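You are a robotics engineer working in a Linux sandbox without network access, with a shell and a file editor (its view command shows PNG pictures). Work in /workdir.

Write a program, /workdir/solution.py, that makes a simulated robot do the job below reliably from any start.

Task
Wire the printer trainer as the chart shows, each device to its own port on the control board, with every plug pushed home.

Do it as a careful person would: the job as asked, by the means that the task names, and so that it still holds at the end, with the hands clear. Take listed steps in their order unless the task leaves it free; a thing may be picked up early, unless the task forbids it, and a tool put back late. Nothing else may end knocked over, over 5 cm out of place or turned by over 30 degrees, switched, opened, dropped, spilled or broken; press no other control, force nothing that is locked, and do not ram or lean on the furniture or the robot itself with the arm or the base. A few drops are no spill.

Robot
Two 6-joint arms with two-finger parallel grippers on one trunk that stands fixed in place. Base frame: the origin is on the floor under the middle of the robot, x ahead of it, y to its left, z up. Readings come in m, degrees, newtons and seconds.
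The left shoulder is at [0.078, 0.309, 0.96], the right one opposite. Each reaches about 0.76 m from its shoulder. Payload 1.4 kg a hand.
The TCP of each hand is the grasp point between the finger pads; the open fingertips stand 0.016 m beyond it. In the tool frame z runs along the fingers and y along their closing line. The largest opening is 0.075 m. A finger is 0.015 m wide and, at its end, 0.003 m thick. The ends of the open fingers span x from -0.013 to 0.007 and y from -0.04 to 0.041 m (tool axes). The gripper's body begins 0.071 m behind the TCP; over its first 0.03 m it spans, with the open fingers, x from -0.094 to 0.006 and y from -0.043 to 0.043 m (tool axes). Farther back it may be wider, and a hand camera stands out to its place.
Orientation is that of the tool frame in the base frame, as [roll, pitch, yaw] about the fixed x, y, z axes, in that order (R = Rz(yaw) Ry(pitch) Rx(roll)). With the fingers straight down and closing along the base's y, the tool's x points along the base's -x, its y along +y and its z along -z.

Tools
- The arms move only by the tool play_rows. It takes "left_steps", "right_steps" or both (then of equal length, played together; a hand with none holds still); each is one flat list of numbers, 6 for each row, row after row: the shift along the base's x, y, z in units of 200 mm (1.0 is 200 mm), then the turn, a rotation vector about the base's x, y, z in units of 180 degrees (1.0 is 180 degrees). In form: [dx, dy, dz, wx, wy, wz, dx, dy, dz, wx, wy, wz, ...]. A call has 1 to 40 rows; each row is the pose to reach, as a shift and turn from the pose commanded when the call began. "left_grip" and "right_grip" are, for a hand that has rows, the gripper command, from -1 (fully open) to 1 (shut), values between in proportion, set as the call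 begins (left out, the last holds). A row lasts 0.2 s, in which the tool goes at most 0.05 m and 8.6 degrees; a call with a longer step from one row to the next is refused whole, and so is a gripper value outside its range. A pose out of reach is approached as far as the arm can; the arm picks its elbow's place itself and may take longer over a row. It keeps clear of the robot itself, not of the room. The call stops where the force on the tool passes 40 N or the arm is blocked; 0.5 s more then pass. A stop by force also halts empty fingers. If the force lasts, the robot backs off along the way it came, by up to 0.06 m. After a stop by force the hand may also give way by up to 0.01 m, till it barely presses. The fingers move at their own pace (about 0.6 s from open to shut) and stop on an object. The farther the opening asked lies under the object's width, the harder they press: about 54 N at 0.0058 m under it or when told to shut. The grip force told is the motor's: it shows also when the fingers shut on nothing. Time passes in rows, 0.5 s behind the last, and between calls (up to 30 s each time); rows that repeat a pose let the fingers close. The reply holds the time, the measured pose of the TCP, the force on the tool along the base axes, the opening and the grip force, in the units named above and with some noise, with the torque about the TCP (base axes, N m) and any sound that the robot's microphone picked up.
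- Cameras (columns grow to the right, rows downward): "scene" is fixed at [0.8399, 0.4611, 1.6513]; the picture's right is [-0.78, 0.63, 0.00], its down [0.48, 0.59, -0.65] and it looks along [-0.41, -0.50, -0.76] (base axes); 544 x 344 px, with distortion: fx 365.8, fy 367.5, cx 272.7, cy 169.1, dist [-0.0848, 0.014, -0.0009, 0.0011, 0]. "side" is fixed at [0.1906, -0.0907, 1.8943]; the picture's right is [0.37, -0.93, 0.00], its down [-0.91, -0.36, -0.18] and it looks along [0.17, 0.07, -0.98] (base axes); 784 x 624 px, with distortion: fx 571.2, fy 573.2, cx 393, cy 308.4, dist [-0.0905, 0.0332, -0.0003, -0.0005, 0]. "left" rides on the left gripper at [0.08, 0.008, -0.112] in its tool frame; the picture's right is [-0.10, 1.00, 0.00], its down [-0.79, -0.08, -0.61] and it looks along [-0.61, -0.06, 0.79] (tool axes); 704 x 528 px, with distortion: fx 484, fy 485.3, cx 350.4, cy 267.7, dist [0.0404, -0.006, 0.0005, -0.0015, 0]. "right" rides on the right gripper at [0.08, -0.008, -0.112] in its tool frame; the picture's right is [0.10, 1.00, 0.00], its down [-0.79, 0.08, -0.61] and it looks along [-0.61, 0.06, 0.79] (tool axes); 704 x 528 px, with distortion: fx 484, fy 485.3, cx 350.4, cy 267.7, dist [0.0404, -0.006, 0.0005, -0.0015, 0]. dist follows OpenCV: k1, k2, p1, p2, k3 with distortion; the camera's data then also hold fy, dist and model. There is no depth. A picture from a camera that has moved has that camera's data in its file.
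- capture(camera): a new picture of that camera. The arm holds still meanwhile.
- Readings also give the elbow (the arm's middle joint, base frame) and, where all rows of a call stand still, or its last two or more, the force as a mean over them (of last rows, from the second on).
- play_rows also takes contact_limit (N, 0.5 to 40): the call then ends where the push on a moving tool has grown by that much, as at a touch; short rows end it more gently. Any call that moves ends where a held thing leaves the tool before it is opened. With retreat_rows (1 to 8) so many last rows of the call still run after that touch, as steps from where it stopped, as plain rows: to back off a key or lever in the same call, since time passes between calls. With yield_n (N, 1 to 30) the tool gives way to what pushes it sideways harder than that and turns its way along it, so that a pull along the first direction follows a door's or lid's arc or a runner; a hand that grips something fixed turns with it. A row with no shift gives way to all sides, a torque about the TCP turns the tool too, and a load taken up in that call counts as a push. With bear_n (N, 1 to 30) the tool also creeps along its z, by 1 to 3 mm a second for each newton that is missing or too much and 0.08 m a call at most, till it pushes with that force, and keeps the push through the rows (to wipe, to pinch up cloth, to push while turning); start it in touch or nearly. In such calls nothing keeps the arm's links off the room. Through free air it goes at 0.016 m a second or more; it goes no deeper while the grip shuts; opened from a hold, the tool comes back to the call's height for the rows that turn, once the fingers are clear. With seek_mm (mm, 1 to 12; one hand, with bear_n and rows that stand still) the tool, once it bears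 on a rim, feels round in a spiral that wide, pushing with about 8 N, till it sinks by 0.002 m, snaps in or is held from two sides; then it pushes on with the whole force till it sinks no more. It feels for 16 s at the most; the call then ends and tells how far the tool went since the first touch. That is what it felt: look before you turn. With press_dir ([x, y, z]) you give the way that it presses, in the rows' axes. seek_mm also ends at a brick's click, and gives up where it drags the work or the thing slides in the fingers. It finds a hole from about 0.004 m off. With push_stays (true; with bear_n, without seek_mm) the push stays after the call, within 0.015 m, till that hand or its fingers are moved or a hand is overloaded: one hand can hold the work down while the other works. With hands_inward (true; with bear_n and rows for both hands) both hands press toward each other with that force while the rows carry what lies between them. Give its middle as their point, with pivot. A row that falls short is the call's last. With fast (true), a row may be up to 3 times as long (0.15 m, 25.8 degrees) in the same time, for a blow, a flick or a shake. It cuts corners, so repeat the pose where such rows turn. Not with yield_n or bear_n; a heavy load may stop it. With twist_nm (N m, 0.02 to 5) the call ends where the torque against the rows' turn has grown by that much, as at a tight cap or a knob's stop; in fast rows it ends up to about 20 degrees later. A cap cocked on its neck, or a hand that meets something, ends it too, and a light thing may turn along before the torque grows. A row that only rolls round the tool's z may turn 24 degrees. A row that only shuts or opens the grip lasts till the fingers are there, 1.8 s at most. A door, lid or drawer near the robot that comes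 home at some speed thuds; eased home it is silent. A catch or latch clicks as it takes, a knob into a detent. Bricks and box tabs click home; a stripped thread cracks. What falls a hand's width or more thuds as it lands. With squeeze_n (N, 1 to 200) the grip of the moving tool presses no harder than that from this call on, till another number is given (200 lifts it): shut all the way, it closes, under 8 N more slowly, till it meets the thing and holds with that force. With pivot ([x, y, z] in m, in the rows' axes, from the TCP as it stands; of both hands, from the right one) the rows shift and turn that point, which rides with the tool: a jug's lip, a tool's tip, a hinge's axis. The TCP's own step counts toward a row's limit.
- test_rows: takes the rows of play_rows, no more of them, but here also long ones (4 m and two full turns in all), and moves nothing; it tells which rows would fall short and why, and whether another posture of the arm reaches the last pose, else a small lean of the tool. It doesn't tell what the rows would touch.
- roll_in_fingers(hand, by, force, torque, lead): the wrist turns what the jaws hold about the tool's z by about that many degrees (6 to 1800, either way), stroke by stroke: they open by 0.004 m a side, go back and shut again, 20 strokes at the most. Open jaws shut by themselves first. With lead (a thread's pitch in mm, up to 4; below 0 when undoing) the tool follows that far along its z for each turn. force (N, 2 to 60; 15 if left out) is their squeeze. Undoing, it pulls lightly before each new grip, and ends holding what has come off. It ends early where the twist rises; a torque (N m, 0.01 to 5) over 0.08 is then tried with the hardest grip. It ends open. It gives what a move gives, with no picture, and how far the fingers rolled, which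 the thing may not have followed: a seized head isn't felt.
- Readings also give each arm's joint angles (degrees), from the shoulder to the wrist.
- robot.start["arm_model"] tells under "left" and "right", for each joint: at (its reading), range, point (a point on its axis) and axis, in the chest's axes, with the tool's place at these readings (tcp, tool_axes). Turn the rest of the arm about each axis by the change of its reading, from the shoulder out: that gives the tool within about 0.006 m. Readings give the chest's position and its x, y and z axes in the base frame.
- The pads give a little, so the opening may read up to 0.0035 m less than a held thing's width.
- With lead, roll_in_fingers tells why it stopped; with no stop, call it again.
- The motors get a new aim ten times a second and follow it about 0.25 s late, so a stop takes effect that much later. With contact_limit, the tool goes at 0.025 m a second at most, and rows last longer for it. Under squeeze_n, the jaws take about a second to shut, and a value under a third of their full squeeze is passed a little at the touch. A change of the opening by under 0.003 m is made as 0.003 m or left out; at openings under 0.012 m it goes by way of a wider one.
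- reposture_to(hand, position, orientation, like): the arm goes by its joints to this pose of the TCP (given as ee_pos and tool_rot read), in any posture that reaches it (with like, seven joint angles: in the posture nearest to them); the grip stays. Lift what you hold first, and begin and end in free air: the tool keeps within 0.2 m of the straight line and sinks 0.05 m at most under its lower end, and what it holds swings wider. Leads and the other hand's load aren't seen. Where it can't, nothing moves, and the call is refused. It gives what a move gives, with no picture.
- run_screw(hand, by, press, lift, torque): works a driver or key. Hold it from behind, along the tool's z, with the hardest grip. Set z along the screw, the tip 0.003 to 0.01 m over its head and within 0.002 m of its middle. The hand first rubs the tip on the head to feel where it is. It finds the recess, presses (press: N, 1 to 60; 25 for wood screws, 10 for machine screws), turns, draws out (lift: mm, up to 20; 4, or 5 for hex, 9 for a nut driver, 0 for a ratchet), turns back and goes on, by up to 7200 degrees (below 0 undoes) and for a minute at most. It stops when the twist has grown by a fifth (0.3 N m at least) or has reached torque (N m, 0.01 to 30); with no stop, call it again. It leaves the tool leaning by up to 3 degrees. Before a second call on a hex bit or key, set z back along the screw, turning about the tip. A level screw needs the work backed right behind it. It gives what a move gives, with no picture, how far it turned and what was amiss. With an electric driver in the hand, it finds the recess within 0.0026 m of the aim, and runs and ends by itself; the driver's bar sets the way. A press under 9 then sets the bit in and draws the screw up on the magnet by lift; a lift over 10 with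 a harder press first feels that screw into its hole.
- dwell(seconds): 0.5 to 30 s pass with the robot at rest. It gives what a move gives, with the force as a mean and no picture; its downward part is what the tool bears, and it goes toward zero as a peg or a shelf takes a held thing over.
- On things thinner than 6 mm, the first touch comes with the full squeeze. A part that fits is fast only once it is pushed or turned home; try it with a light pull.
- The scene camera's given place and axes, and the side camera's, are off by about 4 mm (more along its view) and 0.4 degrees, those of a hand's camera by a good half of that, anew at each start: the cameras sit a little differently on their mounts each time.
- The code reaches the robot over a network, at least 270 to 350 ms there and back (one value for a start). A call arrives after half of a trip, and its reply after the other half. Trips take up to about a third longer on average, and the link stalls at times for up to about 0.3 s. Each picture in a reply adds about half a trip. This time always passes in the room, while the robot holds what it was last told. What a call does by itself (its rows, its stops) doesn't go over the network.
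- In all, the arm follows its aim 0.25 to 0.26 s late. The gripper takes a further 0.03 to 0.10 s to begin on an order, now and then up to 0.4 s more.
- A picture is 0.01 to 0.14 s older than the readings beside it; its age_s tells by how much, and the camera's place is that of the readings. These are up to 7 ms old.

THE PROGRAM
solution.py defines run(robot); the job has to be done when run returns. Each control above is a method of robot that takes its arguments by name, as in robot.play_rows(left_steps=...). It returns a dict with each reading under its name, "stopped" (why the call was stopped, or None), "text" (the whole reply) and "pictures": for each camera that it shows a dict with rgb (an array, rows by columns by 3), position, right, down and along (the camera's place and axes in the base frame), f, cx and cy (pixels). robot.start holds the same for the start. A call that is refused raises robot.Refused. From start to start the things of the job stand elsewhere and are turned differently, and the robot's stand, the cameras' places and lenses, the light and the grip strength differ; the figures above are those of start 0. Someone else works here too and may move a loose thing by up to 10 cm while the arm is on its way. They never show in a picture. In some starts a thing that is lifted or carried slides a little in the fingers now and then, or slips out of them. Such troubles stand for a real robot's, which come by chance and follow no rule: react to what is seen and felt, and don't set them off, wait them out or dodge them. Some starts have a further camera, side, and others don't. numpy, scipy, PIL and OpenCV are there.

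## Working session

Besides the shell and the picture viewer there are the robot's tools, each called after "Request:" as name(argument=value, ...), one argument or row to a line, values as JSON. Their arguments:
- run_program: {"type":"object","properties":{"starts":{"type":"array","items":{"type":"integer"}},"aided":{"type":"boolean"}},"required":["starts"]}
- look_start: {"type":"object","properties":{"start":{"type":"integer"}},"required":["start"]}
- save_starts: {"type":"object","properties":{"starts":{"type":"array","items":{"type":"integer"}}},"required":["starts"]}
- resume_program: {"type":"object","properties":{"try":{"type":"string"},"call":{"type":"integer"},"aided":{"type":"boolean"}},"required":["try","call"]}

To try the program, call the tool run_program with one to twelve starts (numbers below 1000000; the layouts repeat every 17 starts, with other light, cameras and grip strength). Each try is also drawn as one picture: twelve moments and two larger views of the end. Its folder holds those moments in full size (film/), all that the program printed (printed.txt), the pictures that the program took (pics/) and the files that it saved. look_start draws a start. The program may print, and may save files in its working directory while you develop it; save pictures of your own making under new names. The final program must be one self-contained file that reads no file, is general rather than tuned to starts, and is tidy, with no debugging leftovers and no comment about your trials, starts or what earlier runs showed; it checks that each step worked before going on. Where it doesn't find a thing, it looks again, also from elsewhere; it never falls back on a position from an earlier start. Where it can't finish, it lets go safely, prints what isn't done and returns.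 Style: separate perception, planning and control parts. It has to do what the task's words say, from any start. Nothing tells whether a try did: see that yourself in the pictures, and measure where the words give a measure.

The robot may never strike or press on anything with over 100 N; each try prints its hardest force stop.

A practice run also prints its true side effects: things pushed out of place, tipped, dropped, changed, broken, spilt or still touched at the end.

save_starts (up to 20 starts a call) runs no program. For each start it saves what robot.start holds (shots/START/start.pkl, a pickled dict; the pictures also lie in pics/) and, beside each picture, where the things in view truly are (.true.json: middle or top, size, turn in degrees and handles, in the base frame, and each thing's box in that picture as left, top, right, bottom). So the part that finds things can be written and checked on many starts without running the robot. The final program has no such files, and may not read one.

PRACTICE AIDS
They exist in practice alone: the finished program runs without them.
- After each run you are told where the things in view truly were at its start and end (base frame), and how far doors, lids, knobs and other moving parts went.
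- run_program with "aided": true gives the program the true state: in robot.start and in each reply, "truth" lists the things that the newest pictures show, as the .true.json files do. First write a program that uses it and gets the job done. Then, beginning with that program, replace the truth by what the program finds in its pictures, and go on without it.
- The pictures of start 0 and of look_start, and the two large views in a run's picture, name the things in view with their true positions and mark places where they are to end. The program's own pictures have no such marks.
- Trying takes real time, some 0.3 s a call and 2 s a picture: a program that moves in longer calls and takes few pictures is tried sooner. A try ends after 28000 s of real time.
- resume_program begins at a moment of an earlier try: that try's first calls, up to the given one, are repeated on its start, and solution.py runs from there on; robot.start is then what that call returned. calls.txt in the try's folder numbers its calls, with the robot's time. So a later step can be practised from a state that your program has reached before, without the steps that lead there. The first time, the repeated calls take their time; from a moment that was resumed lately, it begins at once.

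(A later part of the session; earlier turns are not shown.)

```bash
cd /workdir; cat src/c_plugs.py
```

```text
# ---------------------------------------------------------------------------------------- colours

def plate_white(view):
    """Colour of the blank plate in this picture; None if too little of it shows."""
    blank = np.r_[grid(np.arange(-120, 0, 10), [-185, -170, -160, 160, 190], [12]),
                  grid([-24, -14], np.arange(-190, 191, 10), [12])] * MM
    pixels = view.project(blank)
    pixels = pixels[sample(view.clear, pixels) > 0.99]
    if len(pixels) < 12:
        return None
    colours = sample(view.rgb.astype(np.float32), pixels)
    return np.median(colours[colours[:, 0] >= np.median(colours[:, 0])], 0)


def colour_maps(view, white):
    """How far each pixel has the colour of each lead, or of a plug's nose (packed)."""
    rgb = blurred(view.rgb, 0.7) / white.astype(np.float32)
    value = rgb.max(-1)
    around = cv2.blur(cv2.morphologyEx(value, cv2.MORPH_CLOSE, np.ones((61, 61), np.uint8)), (15, 15))
    red, green, blue = np.moveaxis(np.log(blurred(rgb, 0.6) + 0.03), -1, 0)
    tint = np.maximum(np.maximum(abs(red - green), abs(green - blue)), abs(red - blue))
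    maps = {'black': ramp(value / np.clip(around, 0.42, 0.72), 0.75, 0.45) * ramp(tint, 0.5, 0.25),
            'red': ramp(red - green, 0.25, 0.8) * ramp(blue - green, 0.35, 0.2) * ramp(green - blue, 0.7, 0.4),
            'yellow': ramp(green - blue, 0.3, 1.0) * ramp(red - green, 0.6, 0.4) * ramp(red - green, -0.2, -0.05),
            'blue': ramp(blue - red, 0.25, 0.8) * ramp(blue - green, 0.05, 0.25)}
    ground = cv2.medianBlur(np.clip(value[::2, ::2] * 128, 0, 255).astype(np.uint8), 41) / np.float32(128)
    ground = np.clip(cv2.resize(ground, value.shape[::-1]), 0.45, 0.8)
    maps['nose'] = (0.5 * ramp(value / ground, 0.6, 0.9) + 0.5 * ramp(value / ground, 1.0, 1.3)) * ramp(tint, 0.5, 0.3)
    return {kind: packed(share) for kind, share in maps.items()}


class Evidence:
    """What a picture says for and against leads (-1 to 1), given the things that hide or resemble them."""

    def __init__(self, view, white, scene):
        self.view, self.white, self.eye = view, white, view.pose[:3, 3]
        self.colours = colour_maps(view, white)
        shading = blurred(view.rgb, 0.7) / white.astype(np.float32)
        self.shading, self.shade = packed(shading / 1.5), packed(np.sqrt(blurred(shading.max(-1), 1.2)) / 1.5)
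        self.cover = packed(np.ones(view.clear.shape))  # distance of the nearest standing thing
        beyond, on_plate = self.grounds(scene)
        self.alike = {colour: beyond.copy() for colour in COLOURS} | {'nose': beyond | on_plate}
        for solid, colour in scene.solids()[2:]:
            depths = (solid - self.eye) @ view.pose[:3, 2]
            if depths.min() > 0.01:
                mask = view.outline([solid], margin=3)
                self.cover[mask] = np.minimum(self.cover[mask], packed(depths.mean()))
                self.alike[colour or 'nose'] |= mask
        self.layers = {}

    def grounds(self, scene):
        """Masks of the pixels that show the chart or something off the table, and of those on the plate."""
        rows, columns = np.mgrid[2:self.cover.shape[0]:4, 2:self.cover.shape[1]:4]
        pixels = np.c_[columns.ravel(), rows.ravel()]

        def on(box, margin=0.0):
            return within(self.view.at_height(pixels, box[1, 2]), box, margin)

        beyond = ~on(TABLE, 3 * MM)
        if scene.chart is not None:
            eye, rays = carry(inv(scene.chart), [self.eye])[0], self.view.rays(pixels) @ scene.chart[:3, :3]
            reach = -eye[0] / rays[:, 0]
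            hits = eye[1:] + reach[:, None] * rays[:, 1:] - [0, CHART_SIZE[1] / 2]
            beyond |= (reach > 0) & (abs(hits) < CHART_SIZE / 2 + 5 * MM).all(1)
        return [cv2.resize(mask.reshape(rows.shape).astype(np.uint8), self.cover.shape[::-1]) > 0
                for mask in (beyond, on(PLATE) & ~on(BOARD))]

    def without(self, plugs):
        """The evidence that is left when these plugs are accounted for."""
        rest = copy.copy(self)
        solids = [np.r_[plug.solid(), carry(plug.frame, corners(*BOOT_BOX))] for plug in plugs if self.shows(plug.middle())]
        taken = self.view.outline(solids, margin=2)
        rest.alike, rest.layers = {colour: mask | taken for colour, mask in self.alike.items()}, {}
        return rest

    def votes(self, colour):
        return np.minimum(self.colours[colour] / np.float32(127) - 1, 1 - np.float32(0.85) * self.alike[colour]) * self.view.clear

    def clutter(self):
        """Where any lead shows, with a rim round it."""
        if 'clutter' not in self.layers:
            votes = np.max([self.votes(colour) for colour in COLOURS], 0)
            self.layers['clutter'] = cv2.dilate(packed(ramp(votes, 0.2, 0.8)), np.ones((7, 7), np.uint8))
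        return self.layers['clutter']

    def steps(self, colour):
        """The shading, with how far an edge at each pixel counts for a plug of the colour."""
        if ('steps', colour) not in self.layers:
            self.layers['steps', colour] = np.dstack([self.shading, packed(self.view.clear * (1 - 0.6 * self.alike[colour]))])
        return self.layers['steps', colour]

    def read(self, colour, local):
        """Votes for the colour, a nose and a boot at points of the camera's frame; none is against a hidden point."""
        if colour not in self.layers:
            votes = blurred(np.dstack([self.votes(kind) for kind in (colour, 'nose', 'black')]), 2)
            self.layers[colour] = np.dstack([packed(votes / 2 + 0.5), self.cover])
        values = sample(self.layers[colour], self.view.pixels(local), 0.5)
        return np.maximum(2 * values[..., :-1] - 1, np.where(local[..., 2:] > values[..., -1:], 0, -1))

    def local(self, points):
        return (points - self.eye) @ self.view.pose[:3, :3]

    def shows(self, points):
        return sample(self.view.clear, self.view.project(points)) > 0.5


def climb(score, spread, rounds=10, count=160, start=None):
    """The step that scores best, found by drawing ever closer round the best of random steps."""
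    generator = np.random.default_rng(0)
    best = middle = np.zeros(len(spread)) if start is None else start
    scatter = np.diag(np.square(spread))
    for _ in range(rounds):
        steps = np.r_[[best, middle], generator.multivariate_normal(middle, scatter, count, method='cholesky')]
        scores = score(steps)
        elite = steps[np.argsort(-scores)[:count // 8]]
        scatter = 0.25 * scatter + 0.75 * (elite - middle).T @ (elite - middle) / len(elite)
        best, middle = elite[0], elite.mean(0)
    return best, scores.max()


# ---------------------------------------------------------------------------------------- chart

def find_chart(sights):
    """The chart's frame by its three coloured bars; None if they do not show."""
    along = np.linspace(*CHART_BAR_ENDS + [3 * MM, -3 * MM], 12)
    ys = np.r_[along, CHART_BAR_ENDS + [-12 * MM, 12 * MM]]
    weights = np.r_[np.ones(12), -2, -2] / 12

    def score(places, blur):
        frames, total = chart_frame(places), 0
        for colour, height in CHART_BARS.items():
            points = carry(frames, grid([0], ys, [height]))
            votes = sum(sample(cv2.GaussianBlur(s.colours[colour] * s.view.clear, (0, 0), blur), s.view.project(points)) for s in sights)
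            total = total + np.sqrt(np.maximum(votes @ weights, 0))
        return total

    seeds = grid(np.arange(0.1, 0.34, 5 * MM), np.arange(-0.16, 0.161, 0.02), np.arange(-24, 25, 3) * DEG)
    start = seeds[score(seeds, 3).argmax()]
    place, value = climb(lambda places: score(places, 1.5), [4 * MM, 12 * MM, 2 * DEG], 6, start=start)
    return chart_frame(place) if value > 0.8 else None


# ---------------------------------------------------------------------------------------- plugs

def blocked(points, eyes, box):
    """Whether a box stands between points (n, m, 3) and their eyes (n, 3)."""
    inverse = 1 / (eyes[:, None] - points + np.float32(1e-9))
    one, other = (box[0] - points) * inverse, (box[1] - points) * inverse
    enter, leave = np.minimum(one, other), np.maximum(one, other)
    enter = np.maximum(np.maximum(enter[..., 0], enter[..., 1]), enter[..., 2])
    return np.minimum(np.minimum(leave[..., 0], leave[..., 1]), leave[..., 2]) > np.maximum(enter, 0)


class Block:
    """A rounded box with sample points on the three faces and nine edges that show from its upper corner."""
    CORNERS = np.array([[1, 1], [1, -1], [-1, 1]])  # the inner edge and the two of the outline

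    def __init__(self, box, radius, count, hiders):
        self.middle, self.half, self.radius = box.mean(0), (box[1] - box[0]) / 2, radius
        self.hiders = [hider.astype(np.float32) for hider in hiders]
        cells = (np.arange(count) * 2 + 1) / count - 1
        self.faces = np.concatenate([np.roll(grid([1], cells, cells), a, 1) for a in range(3)]) * self.half
        self.areas = 4 * self.half.prod() / self.half / count ** 2
        edges = np.array([[np.roll(grid(np.linspace(-0.8, 0.8, 5), [i], [j]), a, 1) for i, j in self.CORNERS] for a in range(3)])
        self.edges = edges * (self.half - radius)
        self.borders = (edges == 1).all(2)

    def turned(self, points, eyes):
        """The points mirrored to the side of each eye, and which of them nothing hides."""
        points = (self.middle + np.sign(eyes - self.middle)[:, None] * points).astype(np.float32)
        return points, ~np.any([blocked(points, eyes, hider) for hider in self.hiders], 0)

    def patches(self, eyes):
        """Points on the faces, with the area that each stands for as seen from the eye."""
        points, shown = self.turned(self.faces, eyes)
        sight = eyes - self.middle
        slant = np.maximum(abs(sight) - self.half, 0) / norm(sight, axis=1, keepdims=True)
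        return points, shown * np.repeat(slant * self.areas, len(self.faces) // 3, 1)

    def outlines(self, eyes):
        """Points on the edges (eyes, direction, corner, along, 3), and which of them show."""
        sight = abs(eyes - self.middle)
        bulge = np.zeros((len(eyes), 3, 3, 1, 3))
        for a in range(3):
            others = [(a + 1) % 3, (a + 2) % 3]
            bulge[:, a, :, 0][..., others] = unit(sight[:, others[::-1]])[:, None] * self.CORNERS
            bulge[:, a, 0, 0, others] = np.sqrt(0.5)
        points, shown = self.turned((self.edges + self.radius * bulge).reshape(len(eyes), -1, 3), eyes)
        facing = ((sight > self.half)[:, None, None] & self.borders).any(-1)
        return points.reshape(-1, 3, 3, 5, 3), shown.reshape(-1, 3, 3, 5) & facing[..., None]


class PlugModel:
    """Scores poses of a plug against pictures."""
    TRAIL = (np.outer([22, 25.5, 30, 36], [0, 0, -1]) * MM).astype(np.float32)  # boot and first stretch of cable
    TRAIL_AREAS = np.array([35, 30, 30, 20]) * MM ** 2
    FULL_AREA, FULL_LENGTH = 450 * MM ** 2, 100 * MM

    def __init__(self, colour):
        self.colour = colour
        body, nose = body_box(colour), nose_box(colour)
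        self.body, self.nose = Block(body, 1.1 * MM, 4, [nose, BOOT_BOX]), Block(nose, 0.5 * MM, 3, [body])
        self.corners = np.r_[corners(*body), corners(*nose)]

    def areas(self, sight, local, eyes, distance):
        """Votes of the faces less their unevenness, weighted by the room that they take up in the picture."""
        total = 0
        for kind, block in enumerate((self.body, self.nose)):
            points, areas = block.patches(eyes)
            points = carry(local, points)
            shade = 1.5 * sample(sight.shade, sight.view.pixels(points)).reshape(len(eyes), 3, -1)
            weights = areas.reshape(shade.shape) + 1e-12
            uneven = abs(shade - np.average(shade, 2, weights)[..., None]).reshape(areas.shape)
            total = total + ((sight.read(self.colour, points)[..., kind] - ramp(uneven, 0.01, 0.1)) * areas).sum(1)
        trail = np.broadcast_to(self.TRAIL, (len(eyes), 4, 3))
        areas = self.TRAIL_AREAS * ~blocked(trail, eyes, self.nose.hiders[0]) * norm(unit(eyes)[:, :2], axis=1)[:, None]
        total = total + (sight.read(self.colour, carry(local, trail))[..., ::2].max(-1) * areas).sum(1)
        return total * (distance / norm(eyes - self.body.middle, axis=1)) ** 2 / self.FULL_AREA

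    def edges(self, sight, local, eyes, masked):
        """Steps of brightness or colour across the edges."""
        total = 0
        for block in (self.body, self.nose):
            points, shown = block.outlines(eyes)
            if block is self.nose:
                shown &= points[..., 2] > 0.9 * MM
            pixels = sight.view.pixels(carry(local, points.reshape(len(eyes), -1, 3))).reshape(-1, 3, 3, 5, 2)
            along = pixels[..., -1, :] - pixels[..., 0, :]
            across = unit(along)[..., None, ::-1] * np.float32([1, -1])
            one, other = (sample(sight.steps(self.colour), pixels + side * across) for side in (1, -1))
            step = norm(((one - other)[..., :3] * shown[..., None]).sum(-2), axis=-1) / np.maximum(shown.sum(-1), 1)
            weight = (shown * np.minimum(one[..., 3], other[..., 3]) if masked else shown).mean(-1)
            # An inner edge that falls together with the outline must not count twice.
            apart = abs(((pixels[:, :, 1:, 2] - pixels[:, :, :1, 2]) * across[:, :, :1, 0]).sum(-1))
            weight[:, :, 0] *= ramp(np.where(weight[:, :, 1:] > 0, apart, 9).min(-1), 2, 5)
            length = norm(along, axis=-1) * norm(eyes, axis=1)[:, None, None] / sight.view.lens[0, 0] / 0.7
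            total = total + (np.log1p(75 * step) / 3.3 * weight * length).sum((1, 2))
        return total / self.FULL_LENGTH

    def score(self, frames, sights, around, edges=1.0, masked=True):
        """Sum over the pictures, each good for about one, of poses near a point."""
        total = 0
        for sight in sights:
            local = (inv(sight.view.pose) @ frames).astype(np.float32)
            eyes = -(local[:, None, :3, 3] @ local[:, :3, :3])[:, 0]
            total = total + self.areas(sight, local, eyes, norm(sight.eye - around))
            if edges:
                total = total + edges * self.edges(sight, local, eyes, masked)
        return total / (1 + edges)


MODELS = {colour: PlugModel(colour) for colour in COLOURS}
PLUG_TURNS = np.concatenate([plug_turn(*grid(np.arange(count) / count * 2 * np.pi, [dip * DEG], np.arange(4) * np.pi / 4).T)
                             for dip, count in ((-65, 6), (-40, 12), (-18, 16), (0, 20), (18, 16), (40, 12), (62, 8), (85, 3))])


def resting(frames, model, relief):
    """Log prior of poses: a plug does not sink into things, and mostly lies flat on them."""
    heights = relief.clearance(carry(frames, model.corners))
    lowest, second_face = heights.min(1), np.sort(heights[:, :8], 1)[:, 3]
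    return (-0.3 * ramp(-lowest, 0.5 * MM, 8 * MM) - 0.1 * ramp(lowest, 0.5 * MM, 6 * MM)
            - 0.05 * ramp(lowest, 0, 40 * MM) - 0.1 * ramp(second_face, 1 * MM, 6 * MM))


def refine_plug(colour, frame, sights, relief, spread=(2 * MM, 9 * DEG), rounds=8):
    """The plug that fits best near a pose."""
    model, back = MODELS[colour], pose([0, 0, BODY_LENGTH / 2])
    middle = frame @ inv(back)

    def score(steps):
        frames = nudged(middle, steps) @ back
        return model.score(frames, sights, middle[:3, 3]) + resting(frames, model, relief)

    step, value = climb(score, np.repeat(spread, 3), rounds, 120)
    return Plug(colour, nudged(middle, step) @ back, value)


def realign_plug(plug, sight):
    """The plug shifted over the table to where this picture shows it; its quality is that in this picture."""
    def score(steps):
        frames = shifted(plug.frame, np.c_[steps, np.zeros(len(steps))])
        return MODELS[plug.colour].score(frames, [sight], plug.middle()) - (norm(steps, axis=1) / 0.03) ** 2

    step, value = climb(score, [4 * MM] * 2, 5)
    return Plug(plug.colour, shifted(plug.frame, [*step, 0]), value)


def fit_plug(colour, middle, sights, relief):
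    """The plug that fits best with its body about a point, however it is turned."""
    model, back = MODELS[colour], pose([0, 0, BODY_LENGTH / 2])
    middles = pose(middle, PLUG_TURNS)
    scores = model.score(middles @ back, sights, middle, edges=0)
    middles = np.repeat(middles[np.argsort(-scores)[:150]], 8, 0)
    frames = nudged(middles, np.random.default_rng(0).normal(0, np.repeat([2.5 * MM, 6 * DEG], 3), (1200, 6))) @ back
    scores = model.score(frames, sights, middle, edges=0) + resting(frames, model, relief)
    fits = []
    for _ in range(4):
        best = frames[scores.argmax()]
        fits.append(refine_plug(colour, best, sights, relief, (1.5 * MM, 10 * DEG), 4))
        scores = np.where(frames[:, :3, 2] @ best[:3, 2] > 0.8, -9, scores)
    best = max(fits, key=lambda plug: plug.quality).frame
    return max((refine_plug(colour, best @ pose(turn=about(2, roll)), sights, relief, (1.2 * MM, 8 * DEG), 6)
                for roll in (0, np.pi / 3, -np.pi / 3)), key=lambda plug: plug.quality)


def blob_votes(sight, colour, points):
    """Whether a patch of the colour, as thick as a plug's body, shows at each point."""
    thickness = [cv2.distanceTransform(((sight.colours[colour] > packed(level)) & sight.view.clear).astype(np.uint8), cv2.DIST_L2, 3)
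                 for level in (0.55, 0.15)]
    local = sight.local(points)
    pixels = sight.view.pixels(local)
    values = sample(np.dstack(thickness + [sight.alike[colour], sight.cover / np.float32(254)]), pixels)
    radii = values[:, :2] * local[:, 2:] / sight.view.lens[0, 0]
    votes = ((2 * ramp(radii, 1.5 * MM, 6 * MM) - 1) * (radii < 16 * MM) - [0, 0.25]).max(1)
    return np.clip(votes, np.where(local[:, 2] > values[:, 3], 0, -1), 1 - 0.8 * values[:, 2]) * sample(sight.view.clear, pixels)


def showing_best(sights, point):
    """The few pictures that show a point from nearest."""
    return sorted((sight for sight in sights if sight.shows(point)), key=lambda sight: norm(sight.eye - point))[:5]


def find_plugs(colour, sights, points, relief, most):
    """Loose plugs of a colour with their bodies near some of the points, the surest first."""
    prior = -0.25 * ramp(relief.clearance(points), 7 * MM, 30 * MM)
    plugs, votes = [], sum(blob_votes(sight, colour, points) for sight in sights)
    for _ in range(most + 3):
        best = (votes + prior).argmax()
        if (votes + prior)[best] < 0.6 or len(plugs) == most:
            break
        showing = showing_best(sights, points[best])
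        plug = fit_plug(colour, points[best], showing, relief)
        plug.total = (votes + prior)[best]; plug.views = len(showing)
        prior[norm(points - points[best], axis=1) < 10 * MM] = -9
        if plug.quality > 0.5 * len(showing) ** 0.8:
            plugs.append(plug)
            prior[norm(points - plug.middle(), axis=1) < 10 * MM] = -9
            sights = [sight.without([plug]) for sight in sights]
            votes = sum(blob_votes(sight, colour, points) for sight in sights)
    return plugs


def resting_places(relief, low, high, height):
    """Points between two corners of the table, up to a height over what is below them."""
    step = 4 * MM
    low, high = np.maximum(low[:2], TABLE[0, :2]), np.minimum(high[:2], TABLE[1, :2])
    ground, heights = grid(np.arange(low[0], high[0], step), np.arange(low[1], high[1], step), [0]), np.arange(6 * MM, 0.1, step)
    below, above = np.nonzero((heights + relief.clearance(ground)[:, None] > 4 * MM)
                              & (heights + relief.clearance(ground, 20 * MM)[:, None] < height))
    return ground[below] + np.outer(heights[above], UP)


SEEMING = 3.5 * MM  # blur makes a held plug look this much farther away than it is


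def fit_hold(hold, sight, spread, depth_spread, gap=None):
    """How a plug sits in the fingers, given how it is expected to; also the quality of the fit.

    One picture tells little of the distance: gap(frames) is how far the plug would be from what it has touched.
    """
    model, tool, spread = MODELS[hold.colour], sight.view.tool, np.array(spread)
    tip = carry(tool, [hold.tip()])[0]
    ray = unit(carry(tool, [hold.middle])[0] - sight.eye)

    def score(steps):
        frames = tool @ hold.frame(steps)
        depth = (carry(frames, [[0, 0, NOSE_LENGTH]])[:, 0] - tip) @ ray
        doubt = ((steps / spread) ** 2).sum(1) + (depth / depth_spread) ** 2
        if gap is not None:
            doubt += np.log1p((gap(frames) / (0.7 * MM)) ** 2) * 6
        return model.score(shifted(frames, SEEMING * ray), [sight], tip, 2.5, masked=False) - doubt / 80

    seeds = np.random.default_rng(0).normal(0, spread, (3000, 4))
    scores, fits = score(seeds), []
    for _ in range(4):
        start = seeds[scores.argmax()]
        fits.append(climb(score, np.minimum(spread, [2 * MM, 0.5 * MM, 2 * MM, 5 * DEG]), 8, 100, start))
        scores[abs(seeds[:, 3] - start[3]) < spread[3] / 3] = -9
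    step, quality = max(fits, key=lambda fit: fit[1])
    return hold.moved(step), quality


def follow_hold(hold, sight, gap=None):
    """How a plug sits in the fingers now, and the fit's quality.  It stays gauged unless it has slid."""
    fresh, quality = fit_hold(hold, sight, [7 * MM, 0.7 * MM, 7 * MM, 28 * DEG], (4 if gap is None else 10) * MM, gap)
    if gap is None and hold.gauged:
        kept, kept_quality = fit_hold(hold, sight, [2.5 * MM, 0.7 * MM, 2.5 * MM, 3 * DEG], 0.7 * MM)
        if kept_quality > quality - 0.07:
            return replace(kept, gauged=norm(kept.tip() - hold.tip()) < 3 * MM), kept_quality
    return replace(fresh, gauged=gap is not None), quality


def seated_quality(socket, sights):
    """How well the pictures show a plug in a socket, on average; None if none shows the socket."""
    frame = seated(socket)
    showing = showing_best(sights, plug_middle(frame))
    return MODELS[socket.colour].score(frame[None], showing, plug_middle(frame))[0] / len(showing) if showing else None
```

```bash
cd /workdir; ls runs | tail -40 | tr '\n' ' '; echo; grep -n "def pivot" -A62 data/src_026/g_task.py; grep -n "def swivel" -A25 data/src_027/g_task.py
```

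```text
023_start8 024_start0 024_start1 024_start10 024_start4 024_start8 025_start0 025_start1 025_start4 025_start8 026_start0 026_start1 026_start10 026_start4 026_start5 026_start8 027_start0 027_start1 027_start10 027_start11 027_start2 027_start3 027_start4 027_start5 027_start6 027_start7 027_start8 027_start9 028_start0 028_start1 028_start10 028_start11 028_start2 028_start3 028_start4 028_start5 028_start6 028_start7 028_start8 028_start9 
291:    def pivot(self, sockets, anchor):
292-        """Tips the plug in the fingers by pushing its nose against an edge of the trainer."""
293-        arm, room, hold = self.arm, self.room(), self.hold
294-        start = arm.tool()[:3, 3]
295-        cost, socket, angle = plan_tipping(room, hold, sockets, start)
296-        more, wall = plan_pivot(room, hold, angle, start, socket, anchor, lambda points: crowding(self.sights, points), self.bias)
297-        if not np.isfinite(cost + more) or hold.angle > 105 * DEG:
298-            raise Setback('this hand cannot get the plug to its socket')
299-        way, stages = level(wall.heading), tipping_stages(hold, angle)
300-        before = shifted(wall.cornered(hold, *stages[0]), way * 6 * MM + 1.5 * MM * UP)
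301-        arm.travel(room.relief, shifted(before, 7 * MM * UP), CARRYING_HEIGHT)
302-        arm.relax()
303-        self.inspect(self.look(), 2 * MM)
304-        hold, stages = self.hold, tipping_stages(self.hold, angle)
305-        arm.lower(PINCH, carry(wall.cornered(hold, *stages[0]), [PINCH])[0] + way * 4 * MM + 1.5 * MM * UP, 3 * MM, 2)
306-        arm.jaws(0, 1, 4)
307-        self.hold = hold.turned(angle)
308-        try:
309-            self.swivel(wall, hold, stages)
310-        finally:
311-            arm.jaws(0)
312-        arm.press(arm.q, self.hold.tip(), np.outer([0, 0, 1, 2, 3, 3], -UP) + 1.7 * way)
313-        touching = self.look().view
314-        arm.play(arm.q)
315-        arm.line(shifted(arm.tool(), way * 8 * MM + 18 * MM * UP))
316-        sight, nose = self.look(), corners(*nose_box(hold.colour))
317-        back = touching.tool @ inv(sight.view.tool)
318-        self.inspect(sight, 8 * MM, lambda frames: carry(back @ frames, nose)[..., 2].min(1) - wall.foot[2], 12 * DEG)
319-        if self.hold.angle > max(hold.angle - 10 * DEG, STEEPEST_SEATING):
320-            self.spent.append(before)
321-
322-    def swivel(self, wall, hold, stages):
323-        """Keeps the lightly held plug's nose pressed into the wall's corner while the hand swings round it."""
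324-        arm, push, force = self.arm, -level(wall.heading), 1.8
325-        steps = [np.linspace(stages[0], stages[1], 4)] + np.array_split(np.linspace(stages[1], stages[2], 10)[1:], 3)
326-        for step, tolerance in zip(steps, np.array([3.5, 5, 5, 1.8]) * MM):
327-            tools = wall.cornered(hold, *step.T)
328-            for _ in range(5):
329-                arm.shove(tools, hold.turned(step[-1, 0]).tip(), force * push)
330-                short = offset(tools[-1] @ pose(SWIVEL), arm.tool() @ pose(SWIVEL))[:3] @ push
331-                tools, force = tools[-1:], np.clip(force + np.clip(WRIST_RATE * short, -2, 0.8), 0.5, 6.5)
332-                if short < tolerance:
333-                    break
334-
335-    def insert(self, sockets):
336-        """Tries to push the plug home; gives the socket that it went into, or None if it has to be tipped anew."""
337-        arm, room, missed, seat = self.arm, self.room(), [], None
338-        for attempt in range(7):
339-            if self.hold.angle > STEEPEST_SEATING + 4 * DEG * (attempt > 0):
340-                return None
341-            last, (cost, socket, seat) = seat, plan_seat(room, self.hold, sockets, arm.tool()[:3, 3], missed[2:])
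342-            if not np.isfinite(cost):
343-                raise Setback('this hand cannot get the plug to its socket')
344-            over = shifted(Entry(self.hold, seat).landing, 5 * MM * UP)
345-            if last is None or not np.allclose(last, seat):
346-                arm.travel(room.relief, shifted(over, 16 * MM * UP), CARRYING_HEIGHT, hold=0)
347-            else:
348-                arm.rise(max(over[2, 3] - arm.tool()[2, 3], 0) + 12 * MM, hold=0)
349-            arm.line(over, 5 * MM)
350-            arm.relax()
351-            self.inspect(self.look(), 0.7 * MM)
352-            if self.enter(socket, Entry(self.hold, seat)) and self.push_home(socket):
353-                return socket
346:    def swivel(self, wall, hold, stages):
347-        """Keeps the lightly held plug's nose pressed into the wall's corner while the hand swings round it."""
348-        arm, push, force = self.arm, -level(wall.heading), 1.8
349-        steps = [np.linspace(stages[0], stages[1], 4)] + np.array_split(np.linspace(stages[1], stages[2], 10)[1:], 3)
350-        for step, tolerance in zip(steps, np.array([3.5, 5, 5, 1.8]) * MM):
351-            tools = wall.cornered(hold, *step.T)
352-            for _ in range(5):
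353-                arm.shove(tools, hold.turned(step[-1, 0]).tip(), force * push)
354-                short = offset(tools[-1] @ pose(SWIVEL), arm.tool() @ pose(SWIVEL))[:3] @ push
355-                tools, force = tools[-1:], np.clip(force + np.clip(WRIST_RATE * short, -2, 0.8), 0.5, 5)
356-                if short < tolerance:
357-                    break
358-
359-    def insert(self, sockets, anchor):
360-        """Tries to push the plug home; gives the socket that it went into, or None if it has to be tipped anew."""
361-        arm, room, missed = self.arm, self.room(), []
362-        for _ in range(8):
363-            if not self.hold.gauged and self.hold.angle < STEEPEST_SEATING + 8 * DEG:
364-                self.gauge(anchor)
365-            if self.hold.angle > STEEPEST_SEATING + 4 * DEG * bool(missed):
366-                return None
367-            cost, socket, seat = plan_seat(room, self.hold, sockets, arm.tool()[:3, 3], missed[1:])
368-            if not np.isfinite(cost):
369-                raise Setback('this hand cannot get the plug to its socket')
370-            if len(missed) > 1:
371-                self.sweep(seat)
```

```bash
cd /workdir; cat dev/hook.py; cat dev/dbg.py; cat dev/sum.py; cat dev/mk3.sh dev/mkx.sh dev/lg.sh; cat dev/x_common.py
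```

```text
import traceback
LOG=[]; ROBOT=[None]; STACK=[]
def P(*a): print('%4d %6.1f'%(ROBOT[0].n,ROBOT[0].t),'  '*len(STACK),*a)
def mm(x): return np.round(np.asarray(x)*1e3,1)
def ang(F):
    z=F[:3,2]; d=np.arctan2(z[1],z[0]); dip=np.arcsin(np.clip(-z[2],-1,1)); M=plug_turn(d,dip).T@F[:3,:3]; return np.round(np.r_[d,dip,(np.arctan2(M[1,0],M[0,0])+np.pi/4)%np.pi-np.pi/4]/DEG)
def hl(T): return np.round([bearing(np.cross(T[:3,1],UP))/DEG,np.arcsin(np.clip(T[2,0]/np.hypot(T[2,0],T[2,2]),-1,1))/DEG,np.arcsin(T[2,1])/DEG])
def truth_near(job,p):
    T=ROBOT[0].truth
    if not T: return ''
    if CENTRE[0] is None:
        B=job.arms[0].calibration.place(); CENTRE[0]=np.array([round((B[0,3]-.01)/.05)*.05+.01,round((B[1,3]-.01)/.05)*.05+.01,.74])
    c=[(np.array(t['centre'])-CENTRE[0],t) for t in T if 'plug' in t['name']]
    if not c: return ''
    c,t=min(c,key=lambda c:norm(c[0]-p)); return '[err %s yaw %s tilt %s]'%(mm(p-c),t['yaw'],t['tilt']) if norm(p-c)<.025 else '[no truth]'
CENTRE=[None]
def sp(job,p): return '%s %s %s q%.2f/%s %s %s'%(p.colour,mm(p.middle()).round(),ang(p.frame),p.quality,getattr(p,'views',''),truth_near(job,p.middle()),np.round(getattr(p,'why',[]),3) if hasattr(p,'why') else '')
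def sh(h): return 'hold %s %.1f%s%s'%(mm(h.middle),h.angle/DEG,' side'*bool(h.sideways),' G'*bool(h.gauged)) if h else 'none'
def wrap(cls,name,before=None,after=None):
    f=getattr(cls,name)
    def g(self,*a,**k):
        if before: P(name,before(self,*a,**k))
        STACK.append(name); t=time.process_time()
        try: r=f(self,*a,**k)
        except Setback as e: STACK.pop(); P('!!',name,e) if not hasattr(e,'told') else None; e.told=1; raise
        STACK.pop()
        if after:
            o=after(self,r,*a,**k)
            if o is not None: P(name,'->',o)
        return r
    setattr(cls,name,g)
def logged(job,s):
    v=s.view; a=job.arm
    LOG.append(dict(n=ROBOT[0].n,hand=a.hand,pose=v.pose,tool=v.tool,registered=v.registered,gap=a.gap,white=s.white,mount=a.calibration.mount(),filled=[k.filled for k in job.scene.sockets],chart=job.scene.chart,stack=list(STACK),truth=ROBOT[0].truth,
        hold=job.hold and (job.hold.colour,job.hold.middle,job.hold.angle,job.hold.sideways),state=a.calibration.state,trainer=a.calibration.trainer,q=a.q,loose=[(p.colour,p.frame) for p in job.scene.loose],before=[(p.colour,p.frame) for p in job.before]))
    return '%s %s %s %s share %.2f step %s'%(a.hand,mm(v.tool[:3,3]).round(),hl(v.tool),'' if v.registered else 'UNREG',getattr(v,'share',0),mm(norm(v.step[:3])))
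wrap(Job,'look',None,logged)
wrap(Job,'round',lambda j,s,a:'======== %s anchor %s'%([k.name for k in s],a and a.name))
wrap(Job,'locate_chart',None,lambda j,r:None if j.scene.chart is None else (mm(j.scene.chart[:3,3]),round(bearing(j.scene.chart[:3,2])/DEG)))
wrap(Job,'check_sockets',lambda j,s:'',lambda j,r,s:' '.join('%s:%s%s'%(k.name,k.quality and round(k.quality,2),'*'*int(k.filled)) for k in j.scene.sockets))
wrap(Job,'note_plugs',None,lambda j,r,c,*a:''.join('\n'+' '*22+sp(j,p) for p in r) if r else None)
wrap(Job,'mates',None,lambda j,r,a,ps,*x:([np.round(p.why,3).tolist() for p in ps if hasattr(p,'why')],[ps.index(p) for p in r]))
wrap(Job,'choose_grasp',None,lambda j,r,*a:'%s %s cost %.1f %s %s open %.0f %s'%(r[0].hand,mm(r[1].middle()).round(),r[2].cost,hl(r[2].tool),sh(r[2].hold),r[2].opening*1e3,'CABLE'*r[2].by_cable))
wrap(Job,'take',lambda j,*a:'',lambda j,r,*a:'gap %.1f'%(j.arm.gap*1e3))
wrap(Job,"inspect",None,lambda j,r,s,*a,**k:'%s q%.2f tip %s gap %.1f %s'%(sh(j.hold),j.quality,mm(carry(s.view.tool,[j.hold.tip()])[0]),j.arm.gap*1e3,truth_near(j,carry(s.view.tool,[j.hold.middle])[0])))
wrap(Job,'refind',None,lambda j,r,*a:sp(j,r))
wrap(Job,'approach',None,lambda j,r,*a:'%s %s'%(hl(r[1].tool),sh(r[1].hold)))
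wrap(Arm,'restate',lambda a:(a.command-a.q)/DEG,lambda a,r:((a.command-a.q)/DEG,a.adrift))
wrap(Job,'pivot',lambda j,*a:'')
wrap(Job,'push_home',None,lambda j,r,s:'SNAP' if 'snap' in j.arm.heard else 'MISS')
wrap(Job,'gauge',None,lambda j,r,s:sh(j.hold))
wrap(Job,'sweep',None,lambda j,r,s:j.sweeps)
wrap(Job,'insert',None,lambda j,r,*a:r and 'SEATED '+r.name)
wrap(Arm,'sink',None,lambda a,r,by:'%.0f %s'%(by*1e3,r))
wrap(Job,'enter',None,lambda j,r,s,e:'%s %s %s'%(s.name,r,mm(j.tip_from(s))))
wrap(Job,'lay_down',lambda j,*a:'',lambda j,r,*a:sp(j,j.scene.loose[-1]))
wrap(Job,'park',None,None)
wrap(Arm,'lower',None,lambda a,r,pt,pl,*x,**k:'off %s F %s'%(mm(carry(a.tool(),[pt])[0]-pl),a.force))
wrap(Arm,'press',None,lambda a,r,q,pt,F:'%d tip %s'%(-F[-1][2],mm(carry(a.tool(),[pt])[0])))
wrap(Arm,'shove',None,lambda a,r,g,p,F:'%.1f off %s %s F %s'%(norm(np.reshape(F,(-1,3))[-1]),mm(offset(a.tool()@pose(SWIVEL),g[-1]@pose(SWIVEL))[:3]),hl(a.tool()),a.force))
wrap(Arm,'jaws',None,lambda a,r,*x:'gap %.1f'%(a.gap*1e3) if x[1:2]==(20,) else None)
wrap(Arm,'travel',None,lambda a,r,*x,**k:'lag %s F %s'%((a.command-a.q)/DEG,a.force) if abs((a.command-a.q)/FRICTION_LAG).max()>2.5 and k.get('hold',2) or norm(a.force)>12 else None)
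_read=Arm.read
def read(self,reply):
    if reply.get('heard') and ROBOT[0]: P('HEARD',reply['heard'])
    _read(self,reply)
Arm.read=read
_realign=realign_plug
def realign_plug(p,s):
    r=_realign(p,s); P('realign',mm(r.middle()-p.middle()),'q%.2f'%r.quality) if r.quality<.5 or norm(r.middle()-p.middle())>.002 else None; return r
_run=run
def run(robot):
    sys.stdout=open('out.txt','w',buffering=1); ROBOT[0]=Count(robot); t=time.process_time()
    try: _run(ROBOT[0])
    except Exception: print(traceback.format_exc())
    finally:
        pickle.dump(LOG,open('log.pkl','wb')); import resource; P('end, cpu %.0f real %.0f mem %.0f'%(time.process_time()-t,time.time()-T0,resource.getrusage(0).ru_maxrss/1e3))
import sys,pickle,time
np.set_printoptions(precision=2,suppress=True,linewidth=200)
T0=time.time(); LIMIT=1e9
class Count:
    def __init__(s,robot,n=0): s._r=robot; s.n=n; s.start=robot.start; s.Refused=robot.Refused; s.t=0; s.truth=None; s.keys=set()
    def __getattr__(s,k):
        if k.startswith('__'): raise AttributeError(k)
        f=getattr(s._r,k)
        def g(**kw):
            if time.time()-T0>LIMIT: raise RuntimeError('time limit')
            r=f(**kw); s.n+=1; s.t=r.get('time_s',s.t); s.truth=r.get('truth',s.truth); s.last=r
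            if r.get('stopped') or any('out of reach' in x for x in r): print('   >>',r.get('stopped'),[v for x,v in r.items() if 'out of reach' in x])
            new=[x for x in r if x not in s.keys]; s.keys|=set(r)
            if new and s.n>3: print('   KEYS',{x:str(r[x])[:150] for x in new if x not in('pictures','truth')})
            return r
        return g
def slim(v):
    d={k:x for k,x in v.__dict__.items() if k!='maps'}; d['rgb']=cv2.imencode('.png',v.rgb)[1]; d['clear']=cv2.imencode('.png',v.clear.astype(np.uint8))[1]; return d
def fat(d):
    v=View.__new__(View); v.__dict__.update(d); v.rgb=cv2.imdecode(d['rgb'],1); v.clear=cv2.imdecode(d['clear'],0)>0
    if 'distortion' in d:
        src=cv2.initUndistortRectifyMap(v.lens,v.distortion,None,v.lens,v.rgb.shape[1::-1],cv2.CV_32FC1)
        v.rgb=cv2.remap(v.rgb,*src,cv2.INTER_CUBIC,borderMode=cv2.BORDER_REPLICATE); v.clear=cv2.remap(v.clear.astype(np.uint8),*src,cv2.INTER_NEAREST,borderMode=cv2.BORDER_REPLICATE)>0; del v.distortion
    return v
import sys,re,glob
# one line a round
for name in sys.argv[1:]:
  for f in sorted(glob.glob('/workdir/runs/'+(name.replace('_','_start') if '_' in name else name+'_start*')+'/out.txt'),key=lambda f:int(re.search(r'start(\d+)',f)[1])):
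    print('##',f.split('/')[-2]); cur=''; n=0; t=0; looks=0
    for l in open(f):
        m=re.match(r' *(\d+) +([\d.]+) +(.*)',l)
        if not m:
            if '>>' in l: cur+=' STOP'
            elif l.startswith(('Not done','All plugs','Stopped','Traceback')) or 'Error' in l: cur+='\n'+l.strip()[:100]
            continue
        n,t,s=int(m[1]),float(m[2]),m[3]
        if s.startswith('round ='):
            if cur: print(cur)
            k=re.findall(r"'([^']+)'",s); cur='%d %s'%(n,k[0].replace('port ','p').replace(' MOTOR','M')+'+'*(len(k)>1)); looks=0
        elif s.startswith('look'): looks+=1
        elif s.startswith('choose_grasp'):
            g=re.search(r'-> (\w)\w+ \[(.*?)\] cost ([\d.]+).*\] (-?\d+)\.\d( side)?',s); cur+=' v%d %s[%s] c%.0f t%s%s%s'%(looks,g[1].upper(),' '.join(g[2].replace('.','').split()),float(g[3]),g[4],'s'*bool(g[5]),' CABLE'*('CABLE' in s))
        elif s.startswith('pivot'): cur+=' P'
        elif s.startswith('gauge'): cur+=' g%s'%re.search(r'\] (-?\d+)\.\d',s)[1]
        elif s.startswith('sweep'): cur+=' sw'
        elif s.startswith('enter'): cur+=' e' if 'True' in s else ' E!'
        elif s.startswith('insert ->'): cur+=' =%s'%s.split('SEATED ')[1].replace('port ','p').replace(' MOTOR','M')
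        elif s.startswith('lay_down ->'): cur+=' lay'
        elif s.startswith('HEARD') and ('pop' in s or 'thud' in s or 'crack' in s): cur+=' %s@%d'%(s[6:].upper(),n)
        elif s.startswith('!!') and 'was stopped' not in s: cur+=' !'+s[3:].replace('the plug ','').replace('the ','')[:38]
        elif s.startswith('check_sockets ->'): cur+=' chk%d'%s.count('*')
        elif s.startswith('end'): cur+='\n%d %.0f %s'%(n,t,s)
    print(cur)
cd /workdir; cat src/*.py dev/dbg.py dev/hook.py > solution.py; for a in "$@"; do echo "$a" >> solution.py; done; python3 -c "exec(open('solution.py').read())"
cd /workdir; x=$1; shift; cat src/*.py dev/dbg.py dev/hook.py dev/x_common.py dev/$x.py > solution.py; for a in "$@"; do echo "$a" >> solution.py; done; python3 -c "exec(open('solution.py').read())"
#!/bin/sh
# usage: lg.sh run_start from to [v]
f=runs/$(echo $1 | sed 's/_/_start/')/out.txt
python3 - "$f" "${2:-0}" "${3:-99999}" "${4:-}" <<'PY'
import sys,re
f,a,b,v=sys.argv[1],int(sys.argv[2]),int(sys.argv[3]),sys.argv[4]
n=0
for l in open(f):
    if l.startswith("Traceback"): break
    l=l.rstrip(); m=re.match(r' *(\d+) +([\d.]+) +(.*)',l)
    if m: n=int(m[1]); t=m[3]
    else: t=l.strip()
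    if not a<=n<=b or not t: continue
    if 'v' not in v and (re.match(r'(look|note_plugs|travel|realign|approach|take *$|jaws|lay_down *$|pivot *$|HEARD|check_sockets *$|Trying|restate)',t) or (not m and re.match(r'(black|yellow|red|blue) ',t))): continue
    if 's' in v and re.match(r'(look|note_plugs|travel|realign|approach|take *$|jaws|lay_down *$|pivot *$|HEARD|check_sockets *$|Trying|restate|lower|press|shove|refind|inspect|mates|take)',t): continue
    t=re.sub(r'(\d)\.([ \]])',r'\1\2',t); t=re.sub(r' +',' ',t).replace('[ ','[').replace(' ]',']').replace(' ->','')
    t=re.sub(r"round =+ \[(.{0,30}).*\] anchor",r'== \1 anchor',t); t=re.sub(r' yaw -?[\d.]+ tilt \d+','',t)
    print(n if m else '  ',t[:170])
PY

def true_hold(job):
    a=job.arm; T=a.tool(); p=carry(T,[PINCH])[0]; truth_near(job,p)
    c=[(np.array(t['centre'])-CENTRE[0],t) for t in ROBOT[0].truth if 'plug' in t['name']]
    if not c: return 'none'
    c,t=min(c,key=lambda c:norm(c[0]-p)); loc=carry(inv(T),[c])[0]
    h=level((t['yaw']+90)*DEG)*np.sin(t['tilt']*DEG); v=np.cos(t['tilt']*DEG)*UP
    if h@T[:3,0]<0: h=-h
    th=[np.arctan2((T[:3,:3].T@n)[0],(T[:3,:3].T@n)[2])/DEG for n in (h-v,-h-v,h+v)]
    return 'true %s tilt %d th %s'%(mm(loc),t['tilt'],np.round(th))
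def st(job,tag,look=True):
    a=job.arm; r=ROBOT[0].last; g=r.get(a.hand+'_gripper_force')
    if look:
        F=a.force; s=_look(job)
    P('>>',tag,'pinch',mm(carry(a.tool(),[PINCH])[0]),hl(a.tool()),'gap %.1f grip %s'%(a.gap*1e3,g),'F',a.force,true_hold(job) if look else '')
def _look(job): return job.look()
def setup(job,hands=('right',)):
    job.locate_trainer(); job.arms=[a for a in job.arms if a.hand in hands]
    for arm in job.arms: job.sights+=job.calibrate(arm)
def grab(job,side=-1,colour='black',lean=None):
    relief=job.scene.relief(); job.sights=[]
    spots=grid(np.linspace(-0.15,0.1,12),side*np.linspace(0.2,0.29,4),[8*MM])
    for _ in range(2): job.sights.append(job.view(spots,job.sights))
    plugs=job.note_plugs(colour,resting_places(relief,np.array([-0.22,min(side*.14,side*.42)]),np.array([0.2,max(side*.14,side*.42)]),22*MM),relief)
    sockets=[s for s in job.scene.sockets if s.colour==colour]
    arm,plug,grasp=job.choose_grasp(plugs,sockets,None); job.use(arm)
    plug,grasp=job.approach(plug,grasp,sockets,None); job.take(plug,grasp); return sockets
```

```bash
cd /workdir; python3 dev/sum.py 026 027 | cut -c1-220
```

```text
## 026_start0
 chk0
35 pX+ v2 R[-188 170 6] c4 t72 P e
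84 XM v5 R[-111 208 12] c5 t70s P e STOP
140 pY+ v2 R[-75 267 7] c6 t94 P STOP lay
170 pY+ v2 R[-104 220 6] c5 t81 P e e
235 YM v6 R[-30 212 16] c6 t25s !refind is not where it was seen
250 YM v3 R[-28 214 12] c10 t79s P e
301 pZ+ v2 R[-106 -234 7] c4 t75 P e e e e
390 ZM v6 R[-21 -57 24] c11 t98 !refind is not where it was seen
405 ZM v5 R[-22 -62 25] c7 t84 P e STOP
Not done: no plug in port E, EXTRUDER, port STOP, END STOP, port FAN, FAN, port HEAT, HEATER.
460 1152 end, cpu 131
## 026_start1
 chk0
34 pX+ v2 L[-71 240 6] c3 t72 P E! e
92 XM v3 L[-41 160 25] c5 t81 !take fingers did not close on plug
109 XM !round no loose black plug was found
134 XM POP@154 !round no loose black plug was found chk0
166 pX+ v2 L[-190 192 7] c3 t75 THUD, THUD@172 P E! e
224 XM v4 L[-76 212 12] c6 t72 !take fingers did not close on plug
245 XM POP, THUD@264 !round no loose black plug was found chk0
276 pX+ v2 R[-6 -233 6] c3 t74 P e
327 pY v8 R[-45 -211 12] c8 t74 P !inspect has slipped out lay
Not done: no plug in port X, X MOTOR, port Y, port Z, Z MOTOR, port E, EXTRUDER, port STOP, END STOP
383 1182 end, cpu 322
## 026_start4
 chk0
37 pX+ v2 R[-25 -236 6] c3 t75 P e
86 pY v5 R[43 -154 25] c14 t-77 CABLE lay
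109 pY v6 R[-75 -241 2] c15 t75 CABLE lay
132 pY v5 R[-96 -209 8] c13 t-79 CABLE lay
153 pY v5 R[-38 -183 21] c5 t77 P E! E! E! E! E! E! E! lay !round does not go in
267 pY v5 R[-17 98 25] c3 t51s !inspect has slipped out lay
298 pY v5 R[-24 16 22] c4 t78s P e E! e E! E! E! E! STOP
420 pY v6 R[38 83 22] c4 t85s P e E! !inspect does not sit well in fingers lay
498 pY STOP POP@504
Not done: no plug in port X, X MOTOR, port Y, port Z, Z MOTOR, port E, EXTRUDER, port STOP, END STOP
505 1286 end, cpu 205
## 026_start5
 chk0
34 pX+ v2 L[-76 234 6] c5 t65 P e STOP POP@78 lay chk0
87 pX+ v2 R[-86 185 19] c4 t99 P e STOP STOP E! E! E! E! E! E! lay !round does not go in
206 pX+ v2 L[-119 306 7] c5 t64 P e e
270 XM STOP
273 XM v4 R[-11 140 26] c5 t38 !take fingers did not close on plug
298 XM POP@311 v9 R[29 74 30] c4 t71 !take fingers did not close on plug chk0
334 pX+ v3 R[-64 -147 34] c2 t74s P E! E! E! E! E! E! E! lay !round does not go in
444 pX+ v2 L[-58 148 39] c2 t22 !approach has turned away
459 pX+ v2 R[-66 151 40] c3 t60 !approach keeps shifting
Not done: no plug in port X, X MOTOR, port Y, Y MOTOR, port Z, Z MOTOR, port E, EXTRUDER, port STOP,
488 1135 end, cpu 150
## 026_start8
 chk0
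34 pX+ v2 R[-54 220 7] c2 t81 P E! E! e E! E! E! E! lay !round does not go in
149 pX+ v2 R[-12 -174 30] c2 t14 e STOP
183 pY v6 R[-26 5 29] c2 t66 !take fingers did not close on plug
205 pY v11 R[-182 -257 8] c6 t70 P e
271 pX+ v2 R[-103 310 7] c5 t95 P E! E! !inspect does not sit well in fingers lay
333 pX+ v2 R[-17 182 24] c2 t67 P e
380 pZ v5 R[-82 174 21] c3 t74 !take fingers did not close on plug
401 pZ POP@414 v8 R[-144 -110 13] c10 t49 !approach has turned away chk2
430 pX+ v2 R[-178 -83 10] c3 t46 P e
Not done: no plug in port X, X MOTOR, port Z, Z MOTOR, EXTRUDER, port STOP, END STOP, port FAN, FAN,
478 1251 end, cpu 220
## 026_start10
 STOP
Stopped, as the left arm was stopped.
Not done: no plug in port X, X MOTOR, port Y, Y MOTOR, port Z, Z MOTOR, port E, EXTRUDER, port STOP,
19 57 end, cpu 3
## 027_start0
 chk0
37 pX+ v2 L[-35 260 6] c5 t74 P g47 P g14 !insert this hand cannot get to its soc lay
100 pX+ v2 R[-85 185 19] c4 t93 P
Traceback (most recent call last):
if time.time()-T0>LIMIT: raise RuntimeError('time limit')
RuntimeError: time limit
Traceback (most recent call last):
if time.time()-T0>LIMIT: raise RuntimeError('time limit')
RuntimeError: time limit
133 385 end, cpu 51 real 601
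## 027_start1
 chk0
37 pX+ v2 L[-70 240 6] c3 t71 P g16 e =pX
90 XM v3 L[-22 149 24] c10 t-50s lay
114 XM v3 L[-159 30 8] c6 t79 P
Traceback (most recent call last):
if time.time()-T0>LIMIT: raise RuntimeError('time limit')
RuntimeError: time limit
Traceback (most recent call last):
if time.time()-T0>LIMIT: raise RuntimeError('time limit')
RuntimeError: time limit
Traceback (most recent call last):
if time.time()-T0>LIMIT: raise RuntimeError('time limit')
RuntimeError: time limit
142 381 end, cpu 57 real 604
## 027_start2
 chk0
36 pX+ v2 R[-108 278 7] c3 t71 P g12 e =pX
96 XM v4 R[-180 194 12] c4 t54 P
Traceback (most recent call last):
if time.time()-T0>LIMIT: raise RuntimeError('time limit')
RuntimeError: time limit
Traceback (most recent call last):
if time.time()-T0>LIMIT: raise RuntimeError('time limit')
RuntimeError: time limit
133 353 end, cpu 60 real 601
## 027_start3
 chk0
39 pX+ v2 R[-63 296 8] c4 t81 P g-9 E! g-9 e =pX
113 XM
Traceback (most recent call last):
if time.time()-T0>LIMIT: raise RuntimeError('time limit')
RuntimeError: time limit
119 313 end, cpu 51 real 602
## 027_start4
 chk0
## 027_start5
 chk0
36 pX+ v2 L[-77 233 7] c4 t65 P g29 e STOP =pX
90 XM v3 R[-22 128 27] c5 t25s !refind is not where it was seen
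104 XM v3 R[-19 146 27] c5 t66s !take fingers did not close on plug
123 XM
Traceback (most recent call last):
if time.time()-T0>LIMIT: raise RuntimeError('time limit')
RuntimeError: time limit
128 363 end, cpu 65 real 600
## 027_start6
 chk0
36 pX+ v2 L[-35 294 6] c4 t71 P g-7 e e g-3 sw e sw
Traceback (most recent call last):
if time.time()-T0>LIMIT: raise RuntimeError('time limit')
RuntimeError: time limit
Traceback (most recent call last):
if time.time()-T0>LIMIT: raise RuntimeError('time limit')
RuntimeError: time limit
143 341 end, cpu 45 real 602
## 027_start7
 chk0
36 pX+ v2 L[-130 253 6] c4 t65 P g22 e STOP =pX
91 XM v4 R[23 35 24] c4 t19s !take fingers did not close on plug
115 XM v5 R[34 38 22] c6 t25s
Traceback (most recent call last):
if time.time()-T0>LIMIT: raise RuntimeError('time limit')
RuntimeError: time limit
126 369 end, cpu 74 real 607
## 027_start8
 chk0
36 pX+ v2 R[-54 220 6] c2 t82 P g31 e g2 e
Traceback (most recent call last):
if time.time()-T0>LIMIT: raise RuntimeError('time limit')
RuntimeError: time limit
Traceback (most recent call last):
if time.time()-T0>LIMIT: raise RuntimeError('time limit')
RuntimeError: time limit
114 317 end, cpu 47 real 602
## 027_start9
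 chk0
36 pX+ v2 R[-120 269 6] c3 t73 P g47 P g46 P g45 P lay
130 pX+ v2 R[30 195 19] c4 t76 P
Traceback (most recent call last):
if time.time()-T0>LIMIT: raise RuntimeError('time limit')
RuntimeError: time limit
Traceback (most recent call last):
if time.time()-T0>LIMIT: raise RuntimeError('time limit')
RuntimeError: time limit
150 358 end, cpu 54 real 604
## 027_start10
 STOP chk0
## 027_start11
 chk0
36 pX+ v2 R[-135 219 7] c4 t87 P g45 P !gauge met no ground lay
98 pX+ v2 L[-119 286 7] c4 t73 P !shove a pose is out of reach
Traceback (most recent call last):
Traceback (most recent call last):
if time.time()-T0>LIMIT: raise RuntimeError('time limit')
RuntimeError: time limit
127 362 end, cpu 52 real 600
```

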